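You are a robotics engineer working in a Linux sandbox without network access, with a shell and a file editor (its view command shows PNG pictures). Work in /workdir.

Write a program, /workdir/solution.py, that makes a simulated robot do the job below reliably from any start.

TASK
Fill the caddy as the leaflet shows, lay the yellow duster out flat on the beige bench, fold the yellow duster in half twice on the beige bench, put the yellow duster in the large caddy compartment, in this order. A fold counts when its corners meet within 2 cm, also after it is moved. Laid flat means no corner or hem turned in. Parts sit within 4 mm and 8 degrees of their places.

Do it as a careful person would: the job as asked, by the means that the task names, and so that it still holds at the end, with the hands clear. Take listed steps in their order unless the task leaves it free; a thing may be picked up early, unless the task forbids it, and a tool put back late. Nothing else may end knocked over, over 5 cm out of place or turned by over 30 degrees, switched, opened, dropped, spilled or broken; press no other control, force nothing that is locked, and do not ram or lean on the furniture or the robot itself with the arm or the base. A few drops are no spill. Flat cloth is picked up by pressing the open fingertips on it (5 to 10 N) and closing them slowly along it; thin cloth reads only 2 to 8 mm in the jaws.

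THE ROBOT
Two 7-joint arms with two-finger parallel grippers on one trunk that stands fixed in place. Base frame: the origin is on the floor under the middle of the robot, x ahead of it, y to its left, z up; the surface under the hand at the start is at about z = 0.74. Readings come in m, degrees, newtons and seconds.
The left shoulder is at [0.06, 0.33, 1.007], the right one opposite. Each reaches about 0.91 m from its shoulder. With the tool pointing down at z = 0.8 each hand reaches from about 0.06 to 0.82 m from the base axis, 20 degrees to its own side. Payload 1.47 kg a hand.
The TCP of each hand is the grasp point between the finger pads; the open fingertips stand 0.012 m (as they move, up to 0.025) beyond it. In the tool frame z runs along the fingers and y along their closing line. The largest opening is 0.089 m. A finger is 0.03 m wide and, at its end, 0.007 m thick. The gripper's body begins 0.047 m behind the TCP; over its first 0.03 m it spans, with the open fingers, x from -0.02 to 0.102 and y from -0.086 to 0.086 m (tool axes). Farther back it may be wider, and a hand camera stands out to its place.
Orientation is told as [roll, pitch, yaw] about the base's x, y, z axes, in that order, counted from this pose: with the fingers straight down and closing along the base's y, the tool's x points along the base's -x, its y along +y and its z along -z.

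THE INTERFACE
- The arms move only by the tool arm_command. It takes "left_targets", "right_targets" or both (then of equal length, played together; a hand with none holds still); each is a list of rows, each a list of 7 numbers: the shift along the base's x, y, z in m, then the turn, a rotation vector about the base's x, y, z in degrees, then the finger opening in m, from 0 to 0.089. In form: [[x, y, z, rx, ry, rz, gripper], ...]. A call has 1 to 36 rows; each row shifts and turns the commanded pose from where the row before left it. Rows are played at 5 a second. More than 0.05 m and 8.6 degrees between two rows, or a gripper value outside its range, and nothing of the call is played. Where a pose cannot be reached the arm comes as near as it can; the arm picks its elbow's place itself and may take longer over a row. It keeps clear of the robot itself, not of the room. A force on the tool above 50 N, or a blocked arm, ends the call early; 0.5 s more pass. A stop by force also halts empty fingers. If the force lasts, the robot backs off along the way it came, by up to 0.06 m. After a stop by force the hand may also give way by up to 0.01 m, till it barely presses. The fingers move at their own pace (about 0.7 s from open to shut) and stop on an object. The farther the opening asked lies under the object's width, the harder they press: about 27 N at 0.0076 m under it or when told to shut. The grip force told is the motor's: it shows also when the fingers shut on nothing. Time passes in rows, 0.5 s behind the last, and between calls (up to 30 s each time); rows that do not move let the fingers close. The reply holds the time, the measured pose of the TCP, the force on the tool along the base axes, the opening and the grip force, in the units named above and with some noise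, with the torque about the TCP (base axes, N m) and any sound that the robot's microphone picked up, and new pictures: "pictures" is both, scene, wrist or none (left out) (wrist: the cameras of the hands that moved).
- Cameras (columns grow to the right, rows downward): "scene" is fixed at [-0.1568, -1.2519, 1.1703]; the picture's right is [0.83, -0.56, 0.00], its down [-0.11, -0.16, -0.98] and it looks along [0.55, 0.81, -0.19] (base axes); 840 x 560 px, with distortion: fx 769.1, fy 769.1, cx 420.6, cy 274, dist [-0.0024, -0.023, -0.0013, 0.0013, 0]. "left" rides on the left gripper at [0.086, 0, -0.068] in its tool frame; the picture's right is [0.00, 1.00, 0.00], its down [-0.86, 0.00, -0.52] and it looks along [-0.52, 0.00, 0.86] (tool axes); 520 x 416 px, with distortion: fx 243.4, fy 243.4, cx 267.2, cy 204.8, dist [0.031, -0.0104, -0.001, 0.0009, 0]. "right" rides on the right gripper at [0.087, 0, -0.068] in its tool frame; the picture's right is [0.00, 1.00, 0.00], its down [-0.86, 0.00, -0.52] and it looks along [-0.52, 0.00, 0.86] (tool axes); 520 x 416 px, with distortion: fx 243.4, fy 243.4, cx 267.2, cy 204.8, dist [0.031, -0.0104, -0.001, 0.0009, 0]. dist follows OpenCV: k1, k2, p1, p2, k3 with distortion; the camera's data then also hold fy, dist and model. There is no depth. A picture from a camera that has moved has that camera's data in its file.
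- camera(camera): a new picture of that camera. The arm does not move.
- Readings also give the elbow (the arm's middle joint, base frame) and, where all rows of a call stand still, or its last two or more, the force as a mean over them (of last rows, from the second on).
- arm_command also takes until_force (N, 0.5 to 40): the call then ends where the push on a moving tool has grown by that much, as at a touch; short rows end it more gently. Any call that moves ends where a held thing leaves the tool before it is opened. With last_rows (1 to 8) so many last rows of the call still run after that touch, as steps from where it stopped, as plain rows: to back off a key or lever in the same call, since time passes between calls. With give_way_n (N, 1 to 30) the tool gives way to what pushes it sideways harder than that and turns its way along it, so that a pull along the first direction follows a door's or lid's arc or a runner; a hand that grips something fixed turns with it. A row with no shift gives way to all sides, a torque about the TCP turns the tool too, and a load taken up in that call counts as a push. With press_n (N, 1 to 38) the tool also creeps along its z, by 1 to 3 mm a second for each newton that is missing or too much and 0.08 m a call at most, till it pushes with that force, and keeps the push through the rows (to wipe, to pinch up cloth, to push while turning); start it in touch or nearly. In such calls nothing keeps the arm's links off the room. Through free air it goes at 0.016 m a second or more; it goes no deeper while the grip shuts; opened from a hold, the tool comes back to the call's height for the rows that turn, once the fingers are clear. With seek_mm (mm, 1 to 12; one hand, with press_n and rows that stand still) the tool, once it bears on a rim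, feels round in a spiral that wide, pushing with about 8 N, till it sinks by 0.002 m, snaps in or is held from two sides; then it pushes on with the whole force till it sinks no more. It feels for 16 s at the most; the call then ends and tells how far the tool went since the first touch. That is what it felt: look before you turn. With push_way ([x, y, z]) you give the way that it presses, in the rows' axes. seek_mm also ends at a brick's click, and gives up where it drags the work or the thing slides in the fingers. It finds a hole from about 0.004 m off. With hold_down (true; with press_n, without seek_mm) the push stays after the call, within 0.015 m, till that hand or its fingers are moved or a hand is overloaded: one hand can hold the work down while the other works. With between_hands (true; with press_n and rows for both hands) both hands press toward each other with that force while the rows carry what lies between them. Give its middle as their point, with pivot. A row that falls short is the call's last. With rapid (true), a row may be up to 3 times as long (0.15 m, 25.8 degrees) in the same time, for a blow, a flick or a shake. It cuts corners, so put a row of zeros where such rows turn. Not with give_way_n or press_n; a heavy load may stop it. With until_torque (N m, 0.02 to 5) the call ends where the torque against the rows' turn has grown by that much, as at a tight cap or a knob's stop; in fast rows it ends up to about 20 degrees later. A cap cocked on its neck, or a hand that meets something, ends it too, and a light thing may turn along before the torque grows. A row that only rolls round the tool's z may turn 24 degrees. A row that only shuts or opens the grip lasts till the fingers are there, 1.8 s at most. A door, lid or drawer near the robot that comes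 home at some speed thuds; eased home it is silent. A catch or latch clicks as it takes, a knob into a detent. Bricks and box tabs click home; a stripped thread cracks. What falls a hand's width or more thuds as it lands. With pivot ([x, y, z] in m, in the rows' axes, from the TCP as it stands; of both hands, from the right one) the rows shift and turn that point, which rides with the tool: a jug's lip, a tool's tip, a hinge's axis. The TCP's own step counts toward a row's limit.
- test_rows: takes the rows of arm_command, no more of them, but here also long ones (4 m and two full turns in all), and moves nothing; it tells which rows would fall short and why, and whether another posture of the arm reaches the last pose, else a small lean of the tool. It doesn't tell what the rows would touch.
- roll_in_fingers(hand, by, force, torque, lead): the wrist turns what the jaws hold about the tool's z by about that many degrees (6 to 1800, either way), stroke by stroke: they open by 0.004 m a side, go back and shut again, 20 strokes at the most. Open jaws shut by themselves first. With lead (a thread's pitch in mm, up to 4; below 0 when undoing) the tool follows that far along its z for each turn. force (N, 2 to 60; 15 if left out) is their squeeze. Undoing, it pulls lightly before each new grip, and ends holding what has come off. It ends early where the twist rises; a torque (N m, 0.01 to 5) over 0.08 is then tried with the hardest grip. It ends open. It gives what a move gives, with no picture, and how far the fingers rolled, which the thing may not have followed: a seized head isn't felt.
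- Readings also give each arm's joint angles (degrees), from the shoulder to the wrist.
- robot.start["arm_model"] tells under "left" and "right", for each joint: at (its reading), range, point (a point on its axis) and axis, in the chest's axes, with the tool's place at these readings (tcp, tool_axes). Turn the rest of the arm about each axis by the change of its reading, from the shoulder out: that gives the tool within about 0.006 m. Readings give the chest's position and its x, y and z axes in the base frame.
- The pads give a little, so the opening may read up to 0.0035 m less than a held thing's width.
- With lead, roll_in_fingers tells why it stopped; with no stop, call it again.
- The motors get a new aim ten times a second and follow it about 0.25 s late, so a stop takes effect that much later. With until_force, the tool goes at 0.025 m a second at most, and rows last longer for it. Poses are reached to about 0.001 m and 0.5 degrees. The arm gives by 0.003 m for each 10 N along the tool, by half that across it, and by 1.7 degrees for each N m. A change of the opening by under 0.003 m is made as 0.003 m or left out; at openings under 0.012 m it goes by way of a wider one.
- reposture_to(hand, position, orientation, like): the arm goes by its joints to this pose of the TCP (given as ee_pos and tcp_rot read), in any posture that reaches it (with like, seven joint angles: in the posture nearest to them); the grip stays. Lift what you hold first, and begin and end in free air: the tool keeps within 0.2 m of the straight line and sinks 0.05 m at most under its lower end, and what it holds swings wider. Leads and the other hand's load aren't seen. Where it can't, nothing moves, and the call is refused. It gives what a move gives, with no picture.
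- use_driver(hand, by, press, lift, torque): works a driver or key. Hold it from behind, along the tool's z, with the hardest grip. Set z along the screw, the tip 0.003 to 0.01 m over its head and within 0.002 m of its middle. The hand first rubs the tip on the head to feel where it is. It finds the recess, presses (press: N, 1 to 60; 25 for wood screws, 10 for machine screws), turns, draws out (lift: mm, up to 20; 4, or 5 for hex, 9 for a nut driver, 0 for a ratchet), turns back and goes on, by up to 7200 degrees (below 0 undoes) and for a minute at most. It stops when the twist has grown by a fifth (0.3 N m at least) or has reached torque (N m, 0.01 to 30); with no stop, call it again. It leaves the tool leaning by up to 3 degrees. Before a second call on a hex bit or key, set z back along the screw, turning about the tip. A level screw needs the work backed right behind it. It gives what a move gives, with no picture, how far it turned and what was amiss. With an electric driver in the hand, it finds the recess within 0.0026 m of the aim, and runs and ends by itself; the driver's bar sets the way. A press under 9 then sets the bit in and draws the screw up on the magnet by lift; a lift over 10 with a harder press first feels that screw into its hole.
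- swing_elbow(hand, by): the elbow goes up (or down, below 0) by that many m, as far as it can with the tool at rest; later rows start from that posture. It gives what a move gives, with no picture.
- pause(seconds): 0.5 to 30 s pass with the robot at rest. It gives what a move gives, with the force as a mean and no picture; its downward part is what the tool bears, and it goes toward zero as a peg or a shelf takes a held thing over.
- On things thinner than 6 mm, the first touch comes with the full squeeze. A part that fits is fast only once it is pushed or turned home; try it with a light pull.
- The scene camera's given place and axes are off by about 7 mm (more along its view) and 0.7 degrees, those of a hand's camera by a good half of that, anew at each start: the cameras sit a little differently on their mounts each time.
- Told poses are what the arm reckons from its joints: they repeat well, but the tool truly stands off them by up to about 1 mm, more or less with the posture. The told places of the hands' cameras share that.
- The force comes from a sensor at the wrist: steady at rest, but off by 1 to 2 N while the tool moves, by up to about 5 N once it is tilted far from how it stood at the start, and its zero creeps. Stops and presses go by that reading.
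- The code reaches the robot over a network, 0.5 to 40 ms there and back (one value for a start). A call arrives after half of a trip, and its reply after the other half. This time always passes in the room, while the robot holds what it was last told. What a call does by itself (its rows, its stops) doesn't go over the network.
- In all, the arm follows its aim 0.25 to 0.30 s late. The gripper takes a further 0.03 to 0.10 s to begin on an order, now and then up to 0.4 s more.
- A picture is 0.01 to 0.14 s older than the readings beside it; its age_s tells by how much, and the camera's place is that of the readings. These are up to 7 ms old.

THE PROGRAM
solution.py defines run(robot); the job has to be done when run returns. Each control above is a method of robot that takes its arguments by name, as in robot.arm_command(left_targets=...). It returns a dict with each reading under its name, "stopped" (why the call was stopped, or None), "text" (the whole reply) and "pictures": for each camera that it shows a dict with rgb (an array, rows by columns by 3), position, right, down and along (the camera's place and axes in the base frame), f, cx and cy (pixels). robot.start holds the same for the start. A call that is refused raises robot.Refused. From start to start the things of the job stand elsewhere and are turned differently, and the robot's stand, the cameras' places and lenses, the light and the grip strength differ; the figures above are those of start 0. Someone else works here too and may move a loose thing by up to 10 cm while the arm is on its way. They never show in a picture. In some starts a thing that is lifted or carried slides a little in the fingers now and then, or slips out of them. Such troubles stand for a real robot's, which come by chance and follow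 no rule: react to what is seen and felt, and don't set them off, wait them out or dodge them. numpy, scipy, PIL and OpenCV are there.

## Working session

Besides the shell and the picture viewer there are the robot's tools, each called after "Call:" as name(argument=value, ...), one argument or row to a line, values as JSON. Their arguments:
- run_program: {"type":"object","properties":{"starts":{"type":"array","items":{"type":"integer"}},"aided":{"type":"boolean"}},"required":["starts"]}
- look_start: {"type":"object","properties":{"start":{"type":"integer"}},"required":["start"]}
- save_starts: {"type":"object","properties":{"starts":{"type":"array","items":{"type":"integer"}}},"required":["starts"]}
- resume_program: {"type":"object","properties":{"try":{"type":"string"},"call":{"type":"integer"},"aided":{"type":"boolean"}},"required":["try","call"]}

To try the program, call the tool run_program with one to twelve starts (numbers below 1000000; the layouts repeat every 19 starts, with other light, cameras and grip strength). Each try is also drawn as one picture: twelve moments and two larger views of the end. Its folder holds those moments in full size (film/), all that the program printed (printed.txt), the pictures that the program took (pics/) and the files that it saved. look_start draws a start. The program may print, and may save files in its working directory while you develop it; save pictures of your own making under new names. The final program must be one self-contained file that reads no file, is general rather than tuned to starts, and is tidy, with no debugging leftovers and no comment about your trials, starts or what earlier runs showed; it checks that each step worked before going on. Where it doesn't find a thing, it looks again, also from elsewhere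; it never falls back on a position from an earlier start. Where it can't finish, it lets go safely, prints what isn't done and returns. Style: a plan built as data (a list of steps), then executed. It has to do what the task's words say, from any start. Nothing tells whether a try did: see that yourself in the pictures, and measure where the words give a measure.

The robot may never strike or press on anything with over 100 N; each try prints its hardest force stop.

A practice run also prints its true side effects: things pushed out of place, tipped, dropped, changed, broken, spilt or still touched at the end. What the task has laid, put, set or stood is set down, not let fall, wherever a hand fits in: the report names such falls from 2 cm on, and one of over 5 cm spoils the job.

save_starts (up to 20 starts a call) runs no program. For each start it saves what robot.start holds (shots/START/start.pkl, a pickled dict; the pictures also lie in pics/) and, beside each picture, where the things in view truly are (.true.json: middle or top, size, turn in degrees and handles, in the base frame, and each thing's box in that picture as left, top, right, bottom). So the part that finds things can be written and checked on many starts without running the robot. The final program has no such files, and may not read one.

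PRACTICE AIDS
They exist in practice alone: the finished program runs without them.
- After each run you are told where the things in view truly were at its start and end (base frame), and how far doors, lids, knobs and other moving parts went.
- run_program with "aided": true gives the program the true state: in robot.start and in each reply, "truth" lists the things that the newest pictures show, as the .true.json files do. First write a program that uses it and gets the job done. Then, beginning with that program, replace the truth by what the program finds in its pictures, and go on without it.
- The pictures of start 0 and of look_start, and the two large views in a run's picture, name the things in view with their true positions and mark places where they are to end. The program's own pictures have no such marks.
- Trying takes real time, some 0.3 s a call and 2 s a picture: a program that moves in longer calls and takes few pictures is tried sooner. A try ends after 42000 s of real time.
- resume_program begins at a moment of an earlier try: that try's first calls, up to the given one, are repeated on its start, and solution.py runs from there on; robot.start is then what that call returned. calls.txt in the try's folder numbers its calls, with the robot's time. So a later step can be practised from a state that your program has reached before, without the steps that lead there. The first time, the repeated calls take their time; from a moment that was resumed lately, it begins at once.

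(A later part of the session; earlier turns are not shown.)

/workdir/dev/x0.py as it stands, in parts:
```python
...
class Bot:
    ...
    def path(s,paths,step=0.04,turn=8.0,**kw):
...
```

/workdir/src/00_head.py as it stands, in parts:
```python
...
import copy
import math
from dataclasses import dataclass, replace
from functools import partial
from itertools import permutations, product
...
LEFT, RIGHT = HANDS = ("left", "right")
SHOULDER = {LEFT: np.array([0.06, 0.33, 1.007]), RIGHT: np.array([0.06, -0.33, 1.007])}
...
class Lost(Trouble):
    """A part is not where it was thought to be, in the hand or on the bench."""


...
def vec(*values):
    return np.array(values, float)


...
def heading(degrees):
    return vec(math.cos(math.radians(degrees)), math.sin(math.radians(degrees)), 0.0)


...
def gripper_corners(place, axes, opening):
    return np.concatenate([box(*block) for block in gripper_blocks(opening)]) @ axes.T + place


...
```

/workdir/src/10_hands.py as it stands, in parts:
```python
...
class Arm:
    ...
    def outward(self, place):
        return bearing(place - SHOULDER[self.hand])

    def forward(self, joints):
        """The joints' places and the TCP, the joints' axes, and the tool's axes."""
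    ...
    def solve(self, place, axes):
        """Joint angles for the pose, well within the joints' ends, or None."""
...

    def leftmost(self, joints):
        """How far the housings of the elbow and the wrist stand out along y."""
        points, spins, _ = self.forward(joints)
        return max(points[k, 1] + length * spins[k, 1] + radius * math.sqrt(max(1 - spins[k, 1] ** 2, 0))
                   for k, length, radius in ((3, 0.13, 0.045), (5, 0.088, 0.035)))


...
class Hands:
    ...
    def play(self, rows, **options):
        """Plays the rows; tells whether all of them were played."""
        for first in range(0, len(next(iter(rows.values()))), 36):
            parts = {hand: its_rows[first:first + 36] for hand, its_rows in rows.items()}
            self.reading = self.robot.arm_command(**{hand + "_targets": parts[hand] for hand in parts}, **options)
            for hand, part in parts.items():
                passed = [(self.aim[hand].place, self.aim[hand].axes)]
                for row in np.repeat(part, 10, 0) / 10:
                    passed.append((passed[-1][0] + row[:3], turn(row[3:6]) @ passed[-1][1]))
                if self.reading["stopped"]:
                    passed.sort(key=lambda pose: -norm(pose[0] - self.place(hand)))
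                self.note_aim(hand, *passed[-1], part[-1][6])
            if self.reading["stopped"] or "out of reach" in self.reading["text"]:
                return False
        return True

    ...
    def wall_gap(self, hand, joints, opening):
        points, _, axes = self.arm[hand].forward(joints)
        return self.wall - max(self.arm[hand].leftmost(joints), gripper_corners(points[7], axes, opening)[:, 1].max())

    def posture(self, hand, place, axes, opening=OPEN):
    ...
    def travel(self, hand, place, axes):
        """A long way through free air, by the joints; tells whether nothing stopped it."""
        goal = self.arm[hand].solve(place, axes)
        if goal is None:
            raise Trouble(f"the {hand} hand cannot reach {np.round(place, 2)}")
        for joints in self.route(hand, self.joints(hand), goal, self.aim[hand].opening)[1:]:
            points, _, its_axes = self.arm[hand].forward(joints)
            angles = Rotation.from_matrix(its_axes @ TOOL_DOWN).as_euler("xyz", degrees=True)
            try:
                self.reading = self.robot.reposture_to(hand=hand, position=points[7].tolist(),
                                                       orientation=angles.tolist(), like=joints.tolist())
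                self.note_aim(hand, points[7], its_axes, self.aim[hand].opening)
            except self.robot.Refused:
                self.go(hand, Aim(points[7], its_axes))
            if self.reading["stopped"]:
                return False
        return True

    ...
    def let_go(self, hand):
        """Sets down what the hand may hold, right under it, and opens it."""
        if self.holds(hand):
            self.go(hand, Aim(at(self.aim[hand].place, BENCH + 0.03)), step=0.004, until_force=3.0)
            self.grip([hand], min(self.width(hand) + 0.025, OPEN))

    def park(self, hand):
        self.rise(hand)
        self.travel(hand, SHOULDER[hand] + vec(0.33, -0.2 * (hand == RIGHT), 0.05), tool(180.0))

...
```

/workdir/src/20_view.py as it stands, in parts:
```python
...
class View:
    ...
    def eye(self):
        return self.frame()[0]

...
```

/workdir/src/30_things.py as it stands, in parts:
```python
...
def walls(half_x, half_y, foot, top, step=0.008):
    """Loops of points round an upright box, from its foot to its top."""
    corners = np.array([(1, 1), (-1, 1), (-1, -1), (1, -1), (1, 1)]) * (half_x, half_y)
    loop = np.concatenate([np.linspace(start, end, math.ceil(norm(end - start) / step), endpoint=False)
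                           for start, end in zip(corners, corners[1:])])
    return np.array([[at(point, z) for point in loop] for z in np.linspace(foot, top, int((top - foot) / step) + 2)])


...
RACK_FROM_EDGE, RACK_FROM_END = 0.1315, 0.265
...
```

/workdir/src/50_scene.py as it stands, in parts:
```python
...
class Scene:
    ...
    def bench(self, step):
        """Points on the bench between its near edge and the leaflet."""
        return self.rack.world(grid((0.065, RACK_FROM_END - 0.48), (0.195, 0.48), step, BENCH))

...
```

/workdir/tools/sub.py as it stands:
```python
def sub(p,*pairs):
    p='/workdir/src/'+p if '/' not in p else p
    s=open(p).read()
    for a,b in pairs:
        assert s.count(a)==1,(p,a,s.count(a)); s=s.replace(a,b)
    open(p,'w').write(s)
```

```bash
cd /workdir && cp -r src src_ctx13 && grep -h -o -E "\] [A-Za-z].*$" runs/082_start310/log.txt | grep -v -E "^\] [FTwj]\[|^\] [lr]:|^\] w0" | head -0; grep -h -i -o -E "(stopped|blocked|ended)[^\[]{0,140}" runs/08*_*/log.txt runs/07*_*/log.txt | sed -E 's/[0-9.]+/N/g' | sort | uniq -c | sort -rn | head -12; grep -n "wall" src/*.py | cut -c1-150; grep -n "travel(" src/*.py | cut -c1-140
```

```text
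    362 stopped in row N (left hand): the force on the tool changed by as much as was asked; the commanded pose now lies on the row's line, as far along a
    159 stopped in row N (left hand): the force on the tool changed by as much as was asked; the commanded pose now lies on the row's line, as far along as
     45 stopped in row N (right hand): the force on the tool changed by as much as was asked; the commanded pose now lies on the row's line, as far along a
     35 stopped in row N (right hand): the force on the tool passed its limit at N N (the readings are from after the stop); the commanded pose is now the
     20 stopped (right hand): the force on the tool passed its limit at N N (the readings are from after the stop); the commanded pose is now the measure
     20 blocked 
     14 stopped (right hand): the force on the tool passed its limit at N N (the readings are from after the stop); the commanded pose is now the measured
      7 stopped in row N (right hand): the force on the tool changed by as much as was asked; the commanded pose now lies on the row's line, as far along 
      7 stopped in row N (left hand): the held thing left the tool; the commanded pose is now the measured one
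      5 stopped (left hand): the held thing left the tool; the commanded pose is now the measured one
      1 stopped in row N (right hand): the held thing left the tool; the commanded pose is now the measured one
src/10_hands.py:68:        self.wall = SHOULDER[LEFT][1] + 0.2
src/10_hands.py:153:    def wall_gap(self, hand, joints, opening):
src/10_hands.py:155:        return self.wall - max(self.arm[hand].leftmost(joints), gripper_corners(points[7], axes, opening)[:, 1].max())
src/10_hands.py:158:        """Joint angles for the pose that keep the arm off the side wall, or None."""
src/10_hands.py:160:        return joints if joints is not None and self.wall_gap(hand, joints, opening) > 0 else None
src/10_hands.py:163:        """The postures to pass between two; near the side wall the arm first swings away from it."""
src/10_hands.py:166:            if all(self.wall_gap(hand, between, opening) > 0 for between in np.linspace(*legs, 14)[1:-1]):
src/30_things.py:33:def walls(half_x, half_y, foot, top, step=0.008):
src/30_things.py:43:                 walls(0.0015, length / 2, CADDY_FLOOR, DIVIDER_TOP), lambda x, z: z > 0)
src/30_things.py:53:              walls(*CADDY_HALF, BENCH, CADDY_RIM, 0.012))
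src/30_things.py:55:SPONGE = Shape(PINK, box((-0.015, 0.008), (-0.042, 0.042), [BENCH + 0.06]), walls(0.015, 0.042, BENCH, BENCH + 0.06),
src/45_rescue.py:214:            through_wall = self.scene.in_caddy(moved) != np.tile(self.scene.in_caddy(body), 4)
src/45_rescue.py:215:            return np.exp(-gaps / 0.015).sum() + 10 * (through_wall & (moved[:, 2] < CADDY_RIM)).sum()
src/50_scene.py:91:            self.hands.wall = self.rack.y + 0.28
src/50_scene.py:156:            eye[1] = min(eye[1], self.hands.wall - 0.05)
src/60_caddy.py:173:            off_wall = self.scene.caddy.then(replace(inside, y=inside.y + 0.002))
src/60_caddy.py:174:            self.lower(grip, off_wall, [(0.04, 0.003), (0.034, 0.005)], 2.0)
src/80_duster.py:411:        """Aims that lower the hanging duster at the compartment's far wall and lay it toward the near one."""
src/10_hands.py:170:    def travel(self, hand, place, axes):
src/10_hands.py:205:        return self.travel(hand, over, axes) and (norm(over - place) < 0.001 or self.go(hand, Aim(place, axes)))
src/10_hands.py:218:        self.travel(hand, SHOULDER[hand] + vec(0.33, -0.2 * (hand == RIGHT), 0.05), tool(180.0))
src/10_hands.py:234:        self.travel(hand, place, axes)
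src/60_caddy.py:104:        hands.travel(LEFT, *grip.on(goal, lift))
src/60_caddy.py:265:        self.hands.travel(LEFT, *grip.on(goal, lift))
src/80_duster.py:142:            hands.travel(hand, standby.place, standby.axes)
src/80_duster.py:176:            hands.travel(holder, high.place, high.axes)
src/80_duster.py:312:        hands.travel(LEFT, aim.place, aim.axes)
src/80_duster.py:430:        if not (hands.go(LEFT, *lift, step=0.025) and hands.travel(LEFT, above.place, above.axes)):
```

```bash
cd /workdir && sed -n '/def fit(/,$p' src/60_caddy.py; grep -E "passed its limit" runs/082_start310/log.txt | sed -E 's/ [lr]:.*passed its limit/ /; s/\(the readings.*//' | head -8
```

```text
    def fit(self, part):
        """Brings the part to its place in the caddy and checks it there."""
        scene, corrections = self.scene, 0
        for _ in range(24):
            missing, lie = self.missing_before(part), scene.fallen.get(part)
            try:
                if not lie and part not in scene.where:
                    scene.hunt(part)
                elif missing and not (lie and scene.in_caddy(lie.middle)):
                    self.fit(missing[0])
                elif lie:
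                    self.rescue(part)
                elif not self.placed(part):
                    self.move(part)
                elif self.sits_right(part, corrections):
                    return
                else:
                    corrections += 1
                    (self.correct if part in LOOSE and corrections % 4 else self.move)(part)
            except Lost as lost:
                print(f"Looking again: {lost}.")
                scene.forget(part)
        raise Trouble(f"the {part.name} is not in its place")

    def review(self):
        """Checks that the loose parts are still in their places, and puts right what is not."""
        self.hands.rise(LEFT)
        self.hands.grip([LEFT], OPEN)
        views = self.views_of(CLEANER)
        for part in [part for part in LOOSE if not (self.measure(part, views) and self.within(part, 0.003, 7))]:
            self.fit(part)

    def within(self, part, distance, angle):
        miss = self.scene.home(part).sees(self.scene.where[part])
        return norm(miss.centre) < distance and abs(wrap(miss.yaw, 180 if part in DIVIDERS else 360)) < angle

    def placed(self, part):
        return part in self.scene.where and self.within(part, 0.015, 25)

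    def missing_before(self, part):
        return [earlier for earlier in KIT[:KIT.index(part)] if not self.placed(earlier)]

    def views_of(self, part):
        """Pictures of a part's place in the caddy from three sides, by which the caddy is found anew."""
        target = at(self.scene.home(part).centre, BENCH + 0.06)
        out = self.hands.arm[LEFT].outward(target)
        views = self.scene.close_ups(target, (60 - out, 180, 300 - out))
        self.scene.find_caddy(views)
        return views

    def measure(self, part, views):
        """Measures how the part stands at about its last known place; tells whether it does."""
        scene = self.scene
        if not scene.follow(part, views, 8):
            return False
        pose = scene.where[part]
        if part.shape.round:
            yaw, strength = label_yaw(part.shape, scene.uncovered(views, pose.centre, part), pose)
            log('label',round(strength,2))  #DEV
            pose.yaw = yaw if strength > 0.2 else pose.yaw
        log('SITS',part.name,scene.home(part).sees(pose),'true',terr(part,tpose('caddy').then(part.home)))  #DEV
        return True

    def sits_right(self, part, corrections):
        if not self.measure(part, self.views_of(part)):
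            raise Lost(f"the {part.name} does not stand where it was put")
        ease = 1.5 if part in DIVIDERS else min(1 + 0.25 * corrections, 1.5)
        return self.within(part, 0.0022 * ease, 4.5 * ease)

    def choose(self, part):
        scene = self.scene
        return choose_grip(self.hands, part, scene.where[part], part.turned_to(scene.home(part)), scene.obstacles(part))

    def move(self, part):
        """Takes a standing part and puts it in its place. One that cannot be taken so is treated as fallen."""
        hands, scene = self.hands, self.scene
        views = scene.read_label(part) if part.shape.round else []
        choice = self.choose(part)
        if choice is None:
            pose = scene.where.pop(part)
            scene.fallen[part] = Lie(pose.world(part.shape.middle), pose.axes, part.shape.middle)
            return
        grip, goal, lift = choice
        log('PLAN',part.name,scene.where[part],goal,lift,grip.point,yaw_and_lean(grip.axes))  #DEV
        self.take(part, grip, lift, views)
        tin(hands,part,grip,'lifted')  #DEV
        hands.travel(LEFT, *grip.on(goal, lift))
        self.put(part, grip, scene.caddy.sees(goal), lift)

    def take(self, part, grip, lift, views):
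        """Takes a standing part, after looks on the way down; where they were wrong before, it goes by the search."""
        hands, scene = self.hands, self.scene
        planned = scene.where[part]
        found_again = self.doubted and norm(self.doubted.centre - planned.centre) < 0.003
        hands.come_down_to(LEFT, *grip.on(planned, 0.12))
        for up in (0.12, 0.05):
            hands.go(LEFT, Aim(*grip.on(scene.where[part], up)), Aim())
            view = hands.look(LEFT)
            if not scene.follow(part, [view]) or norm(scene.where[part].centre - planned.centre) > 0.008:
                self.doubted = scene.where[part] = planned
                if not found_again:
                    raise Lost(f"the {part.name} is not where it was")
        if views:
            scene.follow(part, [view, *views])
        pose = scene.where[part]
        hands.grip([LEFT], grip.jaws.approach, 4)
        if part in DIVIDERS and room_for(grip, pose, scene.caddy.world(CADDY.body)) < 0.003:
            self.lower(grip, pose, [(0.023, 0.002)], 3.0)
            for opening in (0.024, 0.034, grip.jaws.approach):
                hands.grip([LEFT], opening)
        self.close_on(part, grip, pose)
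        self.lift_off(part, grip, pose, lift)

    def close_on(self, part, grip, pose):
        if self.lower(grip, pose, [(0.0, 0.004)], 3.0) > 0.004:
            raise Lost(f"the fingers do not get down round the {part.name}")
        self.hands.grip([LEFT], grip.jaws.shut, 4)
        tin(self.hands,part,grip,'gripped')  #DEV

    def lift_off(self, part, grip, pose, lift):
        """Lifts the part, unless it is so heavy that it must be taking something else along."""
        hands, start = self.hands, self.hands.aim[LEFT].place
        self.scene.forget(part)
        unloaded = min(hands.force(LEFT)[2], 0.0)
        hands.shift(LEFT, UP * 0.03, step=0.01)
        log('LOAD',part.name,round(unloaded-hands.force(LEFT)[2],1),hands.force(LEFT)[2])  #DEV
        if unloaded - hands.force(LEFT)[2] > (5.0 if part.shape.round else 2.0):
            hands.go(LEFT, Aim(start), step=0.005)
            hands.grip([LEFT], grip.jaws.approach)
            raise Lost(f"the {part.name} is stuck")
        hands.go(LEFT, Aim(*grip.on(pose, lift)))
        self.check_hold(part, grip)

    def check_hold(self, part, grip, hand=LEFT):
        if self.hands.holds(hand) and self.hands.width(hand) > grip.jaws.width + 0.008:
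            self.hands.let_go(hand)
        if not self.hands.holds(hand):
            log('LOST',part.name,self.hands.place(hand),self.hands.width(hand),self.hands.squeeze(hand))  #DEV
            raise Lost(f"the {part.name} is not in the hand")

    def lower(self, grip, pose, stages, force):
        """Lowers the tool through the stages (height, step a row) until it touches; tells its height over the pose."""
        place, axes = grip.on(pose)
        heights = [self.hands.aim[LEFT].place[2] - place[2]]
        self.hands.go(LEFT, Aim(place + UP * heights[0], axes))
        for height, step in stages:
            heights += list(np.linspace(heights[-1], height, max(math.ceil((heights[-1] - height) / step), 0) + 1)[1:])
        self.hands.go(LEFT, *[Aim(place + UP * height) for height in heights], until_force=force)
        return self.hands.place(LEFT)[2] - place[2]

    def slot_in(self, part, grip, inside):
        """Feels for the slot: first lengthwise past the caddy's rim, then sideways between the ribs."""
        hands, goal = self.hands, self.scene.caddy.then(inside)
        ribs = 0.043 if part is LONG else 0.021
        if part is not LONG:
            off_wall = self.scene.caddy.then(replace(inside, y=inside.y + 0.002))
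            self.lower(grip, off_wall, [(0.04, 0.003), (0.034, 0.005)], 2.0)
        sideways, lengthwise, offset = list(SLOT_SIDEWAYS), list(SLOT_LENGTHWISE), Pose(0, 0, 0)
        while True:
            height = self.lower(grip, goal.then(offset), [(ribs + 0.007, 0.002), (ribs - 0.004, 0.0008)], 2.0)
            if not hands.reading["stopped"]:
                height = self.lower(grip, goal.then(offset), [(0.01, 0.003), (-0.005, 0.0015)], 4.0)
            log('DOWN',part.name,offset,round(height,4),hands.reading['left_torque'])  #DEV
            self.check_hold(part, grip)
            if height < 0.012:
                return True
            hands.shift(LEFT, UP * max(ribs + 0.004 - height, 0.007 if height > 0.041 else 0.004))
            if height > max(ribs + 0.0025, 0.041) and lengthwise:
                offset.y = lengthwise.pop(0)
            elif sideways:
                offset.x = sideways.pop(0)
            else:
                return False

    def sight_caddy(self, part, grip, inside, lift):
        """Finds the caddy anew from above the part's place, with the part in the hand."""
        hands = self.hands
        hands.go(LEFT, Aim(*grip.on(self.scene.caddy.then(inside), lift)), Aim())
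        held = grip.holding(part.shape.body, hands.place(LEFT), hands.axes(LEFT))
        return self.scene.find_caddy([hands.look(LEFT).without([held])])

    def sink(self, part, grip, inside):
        """Lowers the part into its place; tells whether it got down there."""
        goal = self.scene.caddy.then(inside)
        self.hands.go(LEFT, Aim(*grip.on(goal, 0.09)), Aim(*grip.on(goal, 0.068)))
        self.check_hold(part, grip)
        if part in DIVIDERS:
            return self.slot_in(part, grip, inside)
        return self.lower(grip, goal, [(0.016, 0.005), (-0.005, 0.0015)], 2.0) < 0.035

    def put(self, part, grip, inside, lift):
        self.check_hold(part, grip)
        seen = any(self.sight_caddy(part, grip, inside, height) for height in (min(lift, 0.1), 0.15))
        if seen and self.sink(part, grip, inside):
            self.release(part, grip, self.scene.caddy.then(inside))
        else:
            tin(self.hands,part,grip,'blocked')  #DEV
            self.lift_off(part, grip, self.scene.caddy.then(inside), 0.12)
            self.set_aside(part, grip)

    def release(self, part, grip, goal):
        hands = self.hands
        tin(hands,part,grip,'down')  #DEV
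        self.check_hold(part, grip)
        hands.grip([LEFT], grip.jaws.width + (0.005 if part is PAD else 0.01))
        hands.shift(LEFT, UP * 0.04, step=0.02)
        hands.go(LEFT, Aim(*grip.on(goal, 0.12), OPEN))
        self.scene.where[part] = goal

    def correct(self, part):
        """Shifts a loose part that stands nearly right, without lifting it out."""
        choice = self.choose(part)
        if choice is None:
            return
        (grip, goal, _), start = choice, self.scene.where[part]
        self.hands.come_down_to(LEFT, *grip.on(start, 0.06))
        self.hands.grip([LEFT], grip.jaws.approach, 4)
        self.close_on(part, grip, start)
        self.hands.go(LEFT, Aim(*grip.on(start, 0.005)), Aim(*grip.on(goal, 0.005)), step=0.003, spin=4.0)
        self.lower(grip, goal, [(-0.005, 0.001)], 2.0)
        self.release(part, grip, goal)

    def rescue(self, part):
        """Brings a fallen part a move nearer to standing on a free spot."""
        lie, plans = self.scene.fallen[part], Rescue(self.hands, self.scene, part, self.shunned)
        move, self.shunned = plans.first_move(lie), None
        if move is None:
            return self.make_room(part, lie, plans)
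        grip, goal, lift = move
        self.shunned = grip.jaws
        log('RESCUE',part.name,grip.jaws,grip.point,yaw_and_lean(grip.on(lie)[1]),goal and (goal.middle,yaw_and_lean(grip.on(goal)[1])),lift)  #DEV
        if not self.reach_for(grip, lie, 0.007 * (grip.jaws is EDGES)):
            raise Lost(f"the fingers do not get down round the {part.name}")
        if self.hands.reading["stopped"]:
            growth = tip_length(grip.jaws.width) - tip_length(grip.jaws.approach)
            self.hands.shift(LEFT, (0.001 - growth) * self.hands.axes(LEFT)[:, 2])
        self.hands.grip([LEFT], grip.jaws.shut, 4)
        tin(self.hands,part,grip,'gripped')  #DEV
        stance, upright = stance_of(part.shape, lie, 25)
        if stance == 0 and part in DIVIDERS:
            lie = replace(lie.shifted(UP * 0.002), axes=upright)
            self.hands.go(LEFT, Aim(*grip.on(lie)), step=0.003, spin=3.0)
        self.lift_off(part, grip, lie, lift or 0.09)
        self.shunned = None
        tin(self.hands,part,grip,'lifted')  #DEV
        if goal is None:
            return self.put_from_edges(part, grip)
        self.hands.travel(LEFT, *grip.on(goal, lift))
        self.set_down(part, grip, goal)

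    def make_room(self, part, lie, plans):
        """Draws a part to where it has more room, or takes out a divider that hems it in."""
        scene, drag = self.scene, plans.freeing_drag(lie)
        hemmed_in = part in DIVIDERS and scene.in_caddy(lie.middle) and scene.caddy.local(lie.middle)[1] < LONG.home.y
        for neighbour in filter(self.placed, DIVIDERS[::-1]) if hemmed_in and not drag else ():
            choice = self.choose(neighbour)
            if choice:
                log('CLEAR',neighbour.name)  #DEV
                self.take(neighbour, choice[0], choice[2], [])
                return self.set_aside(neighbour, choice[0])
        drag, self.drags = drag or plans.roomiest_drag(lie), self.drags + 1
        if drag is None or self.drags > 8:
            raise Trouble(f"the {part.name} lies where it cannot be taken")
        self.drag(part, lie, *drag)

    def reach_for(self, grip, lie, beyond):
        """Goes to the grip along the tool's axis, and so much beyond, or to a touch; tells whether it got near."""
        hands, (place, axes) = self.hands, grip.on(lie)
        hands.rise(LEFT)
        hands.grip([LEFT], grip.jaws.approach, 4)
        hands.come_down_to(LEFT, place - 0.05 * axes[:, 2], axes)
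        ways = np.concatenate([np.arange(-0.046, -0.015, 0.004), np.linspace(-0.015, beyond, 20)])
        hands.go(LEFT, *[Aim(place + way * axes[:, 2]) for way in ways], until_force=2.5)
        short = (place - hands.place(LEFT)) @ axes[:, 2]
        log('REACH',round(short,4),hands.reading['stopped'])  #DEV
        if short > 0.009:
            hands.go(LEFT, Aim(place - 0.05 * axes[:, 2]), step=0.01)
        return short <= 0.009

    def drag(self, part, lie, touch, shift):
        """Draws a part along with the shut fingertips. Where a divider sticks, its edges are not to be tried."""
        hands = self.hands
        log('DRAG',part.name,shift,yaw_and_lean(touch.on(lie)[1]))  #DEV
        if self.reach_for(touch, lie, 0.022):
            hands.shift(LEFT, shift, step=0.004, press_n=2.0, push_way=[0, 0, -1])
            hands.shift(LEFT, UP * 0.04, step=0.01)
        hands.rise(LEFT)
        hands.grip([LEFT], OPEN)
        self.scene.study(part, lie.middle + shift)
        if part in self.scene.fallen and norm(self.scene.fallen[part].middle - lie.middle) < 0.004:
            self.shunned = EDGES

    def put_from_edges(self, part, edges):
        """Brings a divider that is held by its edges to its place, or sets it aside if its turn has not come."""
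        home = self.scene.home(part)
        choice = choose_grip(self.hands, part, home, [home], self.scene.obstacles(part),
                             lambda grip: overhangs(part.shape, grip)[1] > 0.057)
        if choice is None:
            raise Trouble(f"the place of the {part.name} cannot be reached")
        faces, _, lift = choice
        self.hand_over(part, edges, faces)
        if self.missing_before(part):
            return self.set_aside(part, faces)
        self.hands.come_down_to(LEFT, *faces.on(home, lift))
        self.put(part, faces, part.home, lift)

    def hand_over(self, part, edges, faces):
        """The right hand takes a divider by its end and turns it cut corners down, and the left changes its grip."""
        hands, shape, (toward, _, deeper) = self.hands, part.shape, MEETING.axes.T
        near_end, far_end = (MEETING.place + way * shape.body[:, 1].max() * toward for way in (1, -1))
        hold, flat = far_end - (tip_length(FACES.width) - 0.018) * toward, turn(toward * -90) @ tool(90, -45)
        hands.come_down_to(LEFT, *edges.on(Lie(MEETING.place, MEETING.axes @ np.round(edges.axes).T, shape.middle)))
        self.check_hold(part, edges)
        try:
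            hands.grip([RIGHT], 0.04)
            hands.come_down_to(RIGHT, hold - 0.06 * toward, flat)
            hands.go(RIGHT, Aim(hold), step=0.004, until_force=3.0)
            hands.grip([RIGHT], 0.0, 4)
            self.check_hold(part, faces, RIGHT)
            hands.grip([LEFT], EDGES.approach + 0.006)
            hands.shift(LEFT, -0.05 * hands.axes(LEFT)[:, 2], step=0.015)
            hands.go(LEFT, Aim(near_end - 0.05 * toward - 0.07 * deeper, MEETING.axes), Aim())
            beyond, side = read_end(hands.look(LEFT), near_end, MEETING.axes)
            upright = MEETING.axes @ tool(yaw_and_lean(faces.axes)[0]).T
            place, axes = faces.on(Lie(MEETING.place + beyond * toward, upright, shape.middle))
            hands.move({RIGHT: [Aim(hold, turn(toward * 90 * side) @ flat)],
                        LEFT: [Aim(place - 0.05 * axes[:, 2], axes, 0.03)]})
            hands.go(LEFT, Aim(place), step=0.004, until_force=3.0)
            hands.grip([LEFT], 0.0, 4)
            if hands.holds(LEFT):
                hands.grip([RIGHT], 0.03)
            hands.shift(RIGHT, -0.07 * toward, step=0.015)
        finally:
            hands.let_go(RIGHT)
            hands.park(RIGHT)
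        self.check_hold(part, faces)
        tin(hands,part,faces,'handed')  #DEV

    def set_aside(self, part, grip):
        """Stands the part in the hand on a free spot, to be taken anew from there."""
        goal = Rescue(self.hands, self.scene, part).stand_for(grip)
        log('ASIDE',part.name,goal.middle,yaw_and_lean(grip.on(goal)[1]))  #DEV
        self.hands.come_down_to(LEFT, *grip.on(goal, 0.09))
        self.set_down(part, grip, goal)

    def set_down(self, part, grip, goal):
        """Sets the part down on a free spot. A divider first settles on its edge between the loosened fingers."""
        hands = self.hands
        self.check_hold(part, grip)
        self.lower(grip, goal, [(0.03, 0.005), (-0.015, 0.0015)], 2.0)
        tin(hands,part,grip,'down')  #DEV
        self.check_hold(part, grip)
        for opening in (0.007, 0.0, 0.007) if part in DIVIDERS else ():
            hands.grip([LEFT], opening)
        hands.grip([LEFT], grip.jaws.approach, 4)
        hands.shift(LEFT, -0.05 * hands.axes(LEFT)[:, 2], step=0.01)
        hands.rise(LEFT)
        hands.grip([LEFT], OPEN)
        self.scene.study(part, goal.middle)
  #311 559s/843 travel<pinch<open_out  at 79 N 
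  #314 560s/845 pinch<open_out<spread  at 50 N 
  #331 592s/867 travel<pinch<open_out  at 102 N 
  #334 593s/868 pinch<open_out<spread  at 50 N 
  #351 625s/890 travel<pinch<open_out  at 91 N 
  #354 626s/892 pinch<open_out<spread  at 53 N 
  #371 658s/914 travel<pinch<open_out  at 90 N 
  #374 659s/916 pinch<open_out<spread  at 52 N 
```

```bash
cd /workdir && cat > /tmp/e1.py <<'EOF'
import sys; sys.path.insert(0,'tools')
from sub import sub
sub('00_head.py',
('"""A part is not where it was thought to be, in the hand or on the bench."""','"""Something is not where it was thought to be, in the hand or on the bench."""'),
('import math\n','import math\nfrom contextlib import suppress\n'))
sub('10_hands.py',
('        self.wall = SHOULDER[LEFT][1] + 0.2\n','        self.walls = SHOULDER[LEFT][:2] + vec(0.75, 0.2)\n'),
('''        points, _, axes = self.arm[hand].forward(joints)
        return self.wall - max(self.arm[hand].leftmost(joints), gripper_corners(points[7], axes, opening)[:, 1].max())
''','''        """How far the arm stays from the wall behind the bench and from the one at its left end."""
        points, _, axes = self.arm[hand].forward(joints)
        gaps = self.walls - gripper_corners(points[7], axes, opening)[:, :2]
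        return min(gaps.min(), self.walls[1] - self.arm[hand].leftmost(joints))
'''),
('keep the arm off the side wall, or None','keep the arm off the walls, or None'),
('''        """The postures to pass between two; near the side wall the arm first swings away from it."""
        for swing in range(0, 50, 5):
            legs = [joints + vec(swing, 0, 0, 0, 0, 0, 0) for joints in (start, goal)]
            if all(self.wall_gap(hand, between, opening) > 0 for between in np.linspace(*legs, 14)[1:-1]):
                break
        return [start, *legs, goal] if swing else [start, goal]
''','''        """The postures to pass between two; near a wall the arm first swings or draws away from it."""
        for draw, swing in product((0, 0.04, 0.08, 0.12), range(0, 50, 5)):
            legs = [self.arm[hand].drawn_in(joints, draw) + swing * np.eye(7)[0] for joints in (start, goal)]
            if all(self.wall_gap(hand, between, opening) > 0 for between in np.linspace(*legs, 14)[1:-1]):
                break
        return [start, *legs, goal] if swing or draw else [start, goal]
'''),
('''"""A long way through free air, by the joints; tells whether nothing stopped it."""''','''"""A long way through free air, by the joints; tells whether the hand kept what it held."""'''),
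('''            if self.reading["stopped"]:
                return False
        return True

    def rise''','''            if "left the tool" in str(self.reading["stopped"]):
                return False
            if self.reading["stopped"]:
                raise Lost(f"something is in the way of the {hand} hand")
        return True

    def rise'''),
('''    def leftmost(self''','''    def drawn_in(self, joints, distance):
        """The posture with the tool so much nearer to the shoulder, if there is one."""
        points, _, axes = self.forward(joints)
        nearer = self.solve(points[7] - distance * heading(self.outward(points[7])), axes) if distance else None
        return joints if nearer is None else nearer

    def leftmost(self'''))
sub('50_scene.py',
('self.hands.wall = self.rack.y + 0.28','self.hands.walls = vec(self.edge + BENCH_DEPTH, self.rack.y + RACK_FROM_END) + 0.015'),
('self.hands.wall - 0.05','self.hands.walls[1] - 0.05'))
sub('90_plan.py',
('''        hands.let_go(hand)
        hands.park(hand)
''','''        with suppress(Trouble):
            hands.let_go(hand)
            hands.park(hand)
'''))
EOF
python /tmp/e1.py; grep -n "RACK_FROM" src/30*.py; grep -E "passed its limit" runs/082_start310/log.txt | head -4 | cut -c1-150; grep -m1 MOUNT runs/082_start310/log.txt | cut -c100-; cat tools/layouts.py | head -20; python tools/layouts.py 2>/dev/null | head -22
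```

```text
65:RACK_FROM_EDGE, RACK_FROM_END = 0.1315, 0.265
  #311 559s/843 travel<pinch<open_out r:[ 0.7614 -0.2306 0.968 ] [ -4.9  9.4 159.8] F[-0.1 -0.6 0.3] T[ 0.05 -0.01 0.01] w0.0605 j[8, 43, 0, 58, 0, 68
  #314 560s/845 pinch<open_out<spread l:[ 0.5566 -0.1048 0.9479] [ 0.  -0.4 164.6] F[-1.5 0.1 -0.7] T[-0.01 -0.2 -0.02] w0.04 j[42, 42, -2, 60, 1, 78,
  #331 592s/867 travel<pinch<open_out r:[ 0.7543 -0.2605 0.9823] [ -2.5  6.5 162.2] F[-3.9 -0.3 0.1] T[ 0.06 -0.39 -0.06] w0.04 j[5, 45, 2, 51, -2, 77
  #334 593s/868 pinch<open_out<spread l:[ 0.5586 -0.1097 0.9313] [ -0.1  0.1 165.8] F[-1.1 -0.3 0.6] T[ 0.05 -0.13 -0.01] w0.04 j[42, 43, 0, 61, 0, 76
.14327980600954454, 0.20178586060641018] (515.8,276.5,-0.50) (361.8,309.5,0.00)
import json,glob,numpy as np
def things(s):
    T={}
    for c in ('scene','left','right'):
        j=json.load(open(f'/workdir/shots/{s}/pics/000_{c}.true.json'))
        k=0
        for t in j['things']:
            n=t['name']
            key=n
            if n=='short divider':
                p=t.get('centre',t.get('top'))
                key=n+'%.2f'%p[1]
            T[key]=t
    return T
if __name__=='__main__':
    for s in range(19):
        T=things(s)
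        print(s,' | '.join(f"{n[:9]} {t.get('centre',t.get('top'))[0]:.3f},{t.get('centre',t.get('top'))[1]:.3f},{t.get('yaw','')}" for n,t in sorted(T.items())))
0 beige ben 0.680,-0.430,-90.0 | caddy 0.663,0.255,-90.0 | cream cle 0.545,0.462,-123.0 | glass spr 0.418,0.305,104.0 | large cad 0.663,0.309,-90.0 | long divi 0.494,0.260,-90.0 | pink spon 0.414,0.114,27.0 | short div 0.529,0.194,-90.0 | short div 0.529,0.326,-90.0 | yellow du 0.604,-0.171,
1 beige ben 0.530,-0.280,-90.0 | caddy 0.520,0.410,-90.0 | cream cle 0.355,0.600,-24.0 | glass spr 0.267,0.348,-33.0 | large cad 0.520,0.464,-90.0 | leaflet 0.734,0.410,-90.0 | long divi 0.344,0.410,-90.0 | pink spon 0.293,0.475,-78.0 | short div 0.379,0.344,-90.0 | short div 0.379,0.476,-90.0 | yellow du 0.482,-0.068,
2 beige ben 0.680,-0.230,-90.0 | caddy 0.670,0.460,-90.0 | cream cle 0.434,0.617,155.0 | glass spr 0.426,0.305,151.0 | large cad 0.670,0.514,-90.0 | long divi 0.494,0.460,-90.0 | pink spon 0.424,0.471,-117.0 | short div 0.529,0.394,-90.0 | short div 0.529,0.526,-90.0 | yellow du 0.633,0.038,
3 beige ben 0.580,-0.230,-90.0 | caddy 0.561,0.490,-89.0 | cream cle 0.339,0.668,144.0 | glass spr 0.333,0.311,-95.0 | large cad 0.560,0.544,-89.0 | leaflet 0.789,0.489,-88.0 | long divi 0.394,0.460,-90.0 | pink spon 0.331,0.466,-115.0 | short div 0.429,0.394,-90.0 | short div 0.429,0.526,-90.0 | yellow du 0.487,0.067,
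4 beige ben 0.630,-0.330,-90.0 | caddy 0.615,0.353,-89.0 | cream cle 0.391,0.382,-74.0 | glass spr 0.370,0.515,87.0 | large cad 0.614,0.407,-89.0 | leaflet 0.834,0.360,-90.0 | long divi 0.444,0.360,-90.0 | pink spon 0.375,0.137,70.0 | short div 0.479,0.294,-90.0 | short div 0.479,0.426,-90.0 | yellow du 0.549,-0.035,
5 beige ben 0.730,-0.280,-90.0 | caddy 0.708,0.440,-89.0 | cream cle 0.463,0.535,-171.0 | glass spr 0.477,0.217,55.0 | large cad 0.708,0.494,-89.0 | long divi 0.544,0.410,-90.0 | pink spon 0.485,0.324,-73.0 | short div 0.579,0.344,-90.0 | short div 0.579,0.476,-90.0 | yellow du 0.657,-0.018,
6 beige ben 0.530,-0.380,-90.0 | caddy 0.516,0.277,-91.0 | cream cle 0.266,0.286,172.0 | glass spr 0.266,0.065,151.0 | large cad 0.516,0.331,-91.0 | leaflet 0.734,0.310,-90.0 | long divi 0.344,0.310,-90.0 | pink spon 0.302,0.515,37.0 | short div 0.379,0.244,-90.0 | short div 0.379,0.376,-90.0 | yellow du 0.484,-0.109,
7 beige ben 0.680,-0.330,-90.0 | caddy 0.650,0.412,-89.0 | cream cle 0.429,0.312,-50.0 | glass spr 0.388,0.132,117.0 | large cad 0.649,0.466,-89.0 | long divi 0.494,0.360,-90.0 | pink spon 0.425,0.469,-73.0 | short div 0.529,0.294,-90.0 | short div 0.529,0.426,-90.0 | yellow du 0.572,-0.124,
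8 beige ben 0.730,-0.280,-90.0 | caddy 0.720,0.410,-90.0 | cream cle 0.464,0.323,174.0 | glass spr 0.494,0.250,73.0 | large cad 0.720,0.464,-90.0 | long divi 0.544,0.410,-90.0 | pink spon 0.468,0.408,-100.0 | short div 0.579,0.344,-90.0 | short div 0.579,0.476,-90.0 | yellow du 0.698,0.001,
9 beige ben 0.580,-0.330,-90.0 | caddy 0.562,0.346,-89.0 | cream cle 0.401,0.561,145.0 | glass spr 0.318,0.144,154.0 | large cad 0.561,0.400,-89.0 | leaflet 0.784,0.344,-91.0 | long divi 0.394,0.360,-90.0 | pink spon 0.344,0.295,-81.0 | short div 0.429,0.294,-90.0 | short div 0.429,0.426,-90.0 | yellow du 0.504,-0.068,
10 beige ben 0.730,-0.280,-90.0 | caddy 0.712,0.426,-92.0 | cream cle 0.522,0.608,111.0 | glass spr 0.473,0.320,35.0 | large cad 0.714,0.480,-92.0 | long divi 0.544,0.410,-90.0 | pink spon 0.476,0.415,-88.0 | short div 0.579,0.344,-90.0 | short div 0.579,0.476,-90.0 | yellow du 0.682,-0.030,
11 beige ben 0.630,-0.280,-90.0 | caddy 0.620,0.410,-90.0 | cream cle 0.448,0.591,69.0 | glass spr 0.387,0.310,-43.0 | large cad 0.620,0.464,-90.0 | leaflet 0.834,0.410,-90.0 | long divi 0.444,0.410,-90.0 | pink spon 0.396,0.421,-100.0 | short div 0.479,0.344,-90.0 | short div 0.479,0.476,-90.0 | yellow du 0.525,-0.057,
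12 beige ben 0.680,-0.330,-90.0 | caddy 0.670,0.360,-90.0 | cream cle 0.420,0.539,-168.0 | glass spr 0.592,0.572,-27.0 | large cad 0.670,0.414,-90.0 | long divi 0.494,0.360,-90.0 | pink spon 0.424,0.184,-71.0 | short div 0.529,0.294,-90.0 | short div 0.529,0.426,-90.0 | yellow du 0.630,-0.079,
13 beige ben 0.580,-0.230,-90.0 | caddy 0.570,0.460,-90.0 | cream cle 0.338,0.617,-140.0 | glass spr 0.332,0.344,164.0 | large cad 0.570,0.514,-90.0 | leaflet 0.790,0.447,-90.0 | long divi 0.394,0.460,-90.0 | pink spon 0.333,0.425,161.0 | short div 0.429,0.394,-90.0 | short div 0.429,0.526,-90.0 | yellow du 0.463,0.045,
14 beige ben 0.530,-0.230,-90.0 | caddy 0.520,0.460,-90.0 | cream cle 0.338,0.665,-159.0 | glass spr 0.273,0.223,-165.0 | large cad 0.520,0.514,-90.0 | leaflet 0.734,0.460,-90.0 | long divi 0.344,0.460,-90.0 | pink spon 0.282,0.423,104.0 | short div 0.379,0.394,-90.0 | short div 0.379,0.526,-90.0 | yellow du 0.482,0.011,
15 beige ben 0.630,-0.280,-90.0 | caddy 0.620,0.410,-90.0 | cream cle 0.452,0.600,1.0 | glass spr 0.393,0.277,11.0 | large cad 0.620,0.464,-90.0 | long divi 0.444,0.410,-90.0 | pink spon 0.375,0.453,114.0 | short div 0.479,0.344,-90.0 | short div 0.479,0.476,-90.0 | yellow du 0.498,-0.036,
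16 beige ben 0.530,-0.180,-90.0 | caddy 0.520,0.510,-90.0 | cream cle 0.278,0.668,-139.0 | glass spr 0.271,0.252,86.0 | large cad 0.520,0.564,-90.0 | leaflet 0.734,0.510,-90.0 | long divi 0.344,0.510,-90.0 | pink spon 0.374,0.703,97.0 | short div 0.379,0.444,-90.0 | short div 0.379,0.576,-90.0 | yellow du 0.469,0.072,
17 beige ben 0.530,-0.330,-90.0 | caddy 0.513,0.381,-91.0 | cream cle 0.282,0.455,11.0 | glass spr 0.290,0.200,93.0 | large cad 0.514,0.435,-91.0 | leaflet 0.736,0.365,-90.0 | long divi 0.344,0.360,-90.0 | pink spon 0.294,0.306,-90.0 | short div 0.379,0.294,-90.0 | short div 0.379,0.426,-90.0 | yellow du 0.421,-0.046,
18 beige ben 0.680,-0.330,-90.0 | caddy 0.660,0.400,-88.0 | cream cle 0.502,0.583,12.0 | glass spr 0.420,0.340,-147.0 | large cad 0.658,0.454,-88.0 | long divi 0.494,0.360,-90.0 | pink spon 0.426,0.461,109.0 | short div 0.529,0.294,-90.0 | short div 0.529,0.426,-90.0 | yellow du 0.647,-0.094,
```

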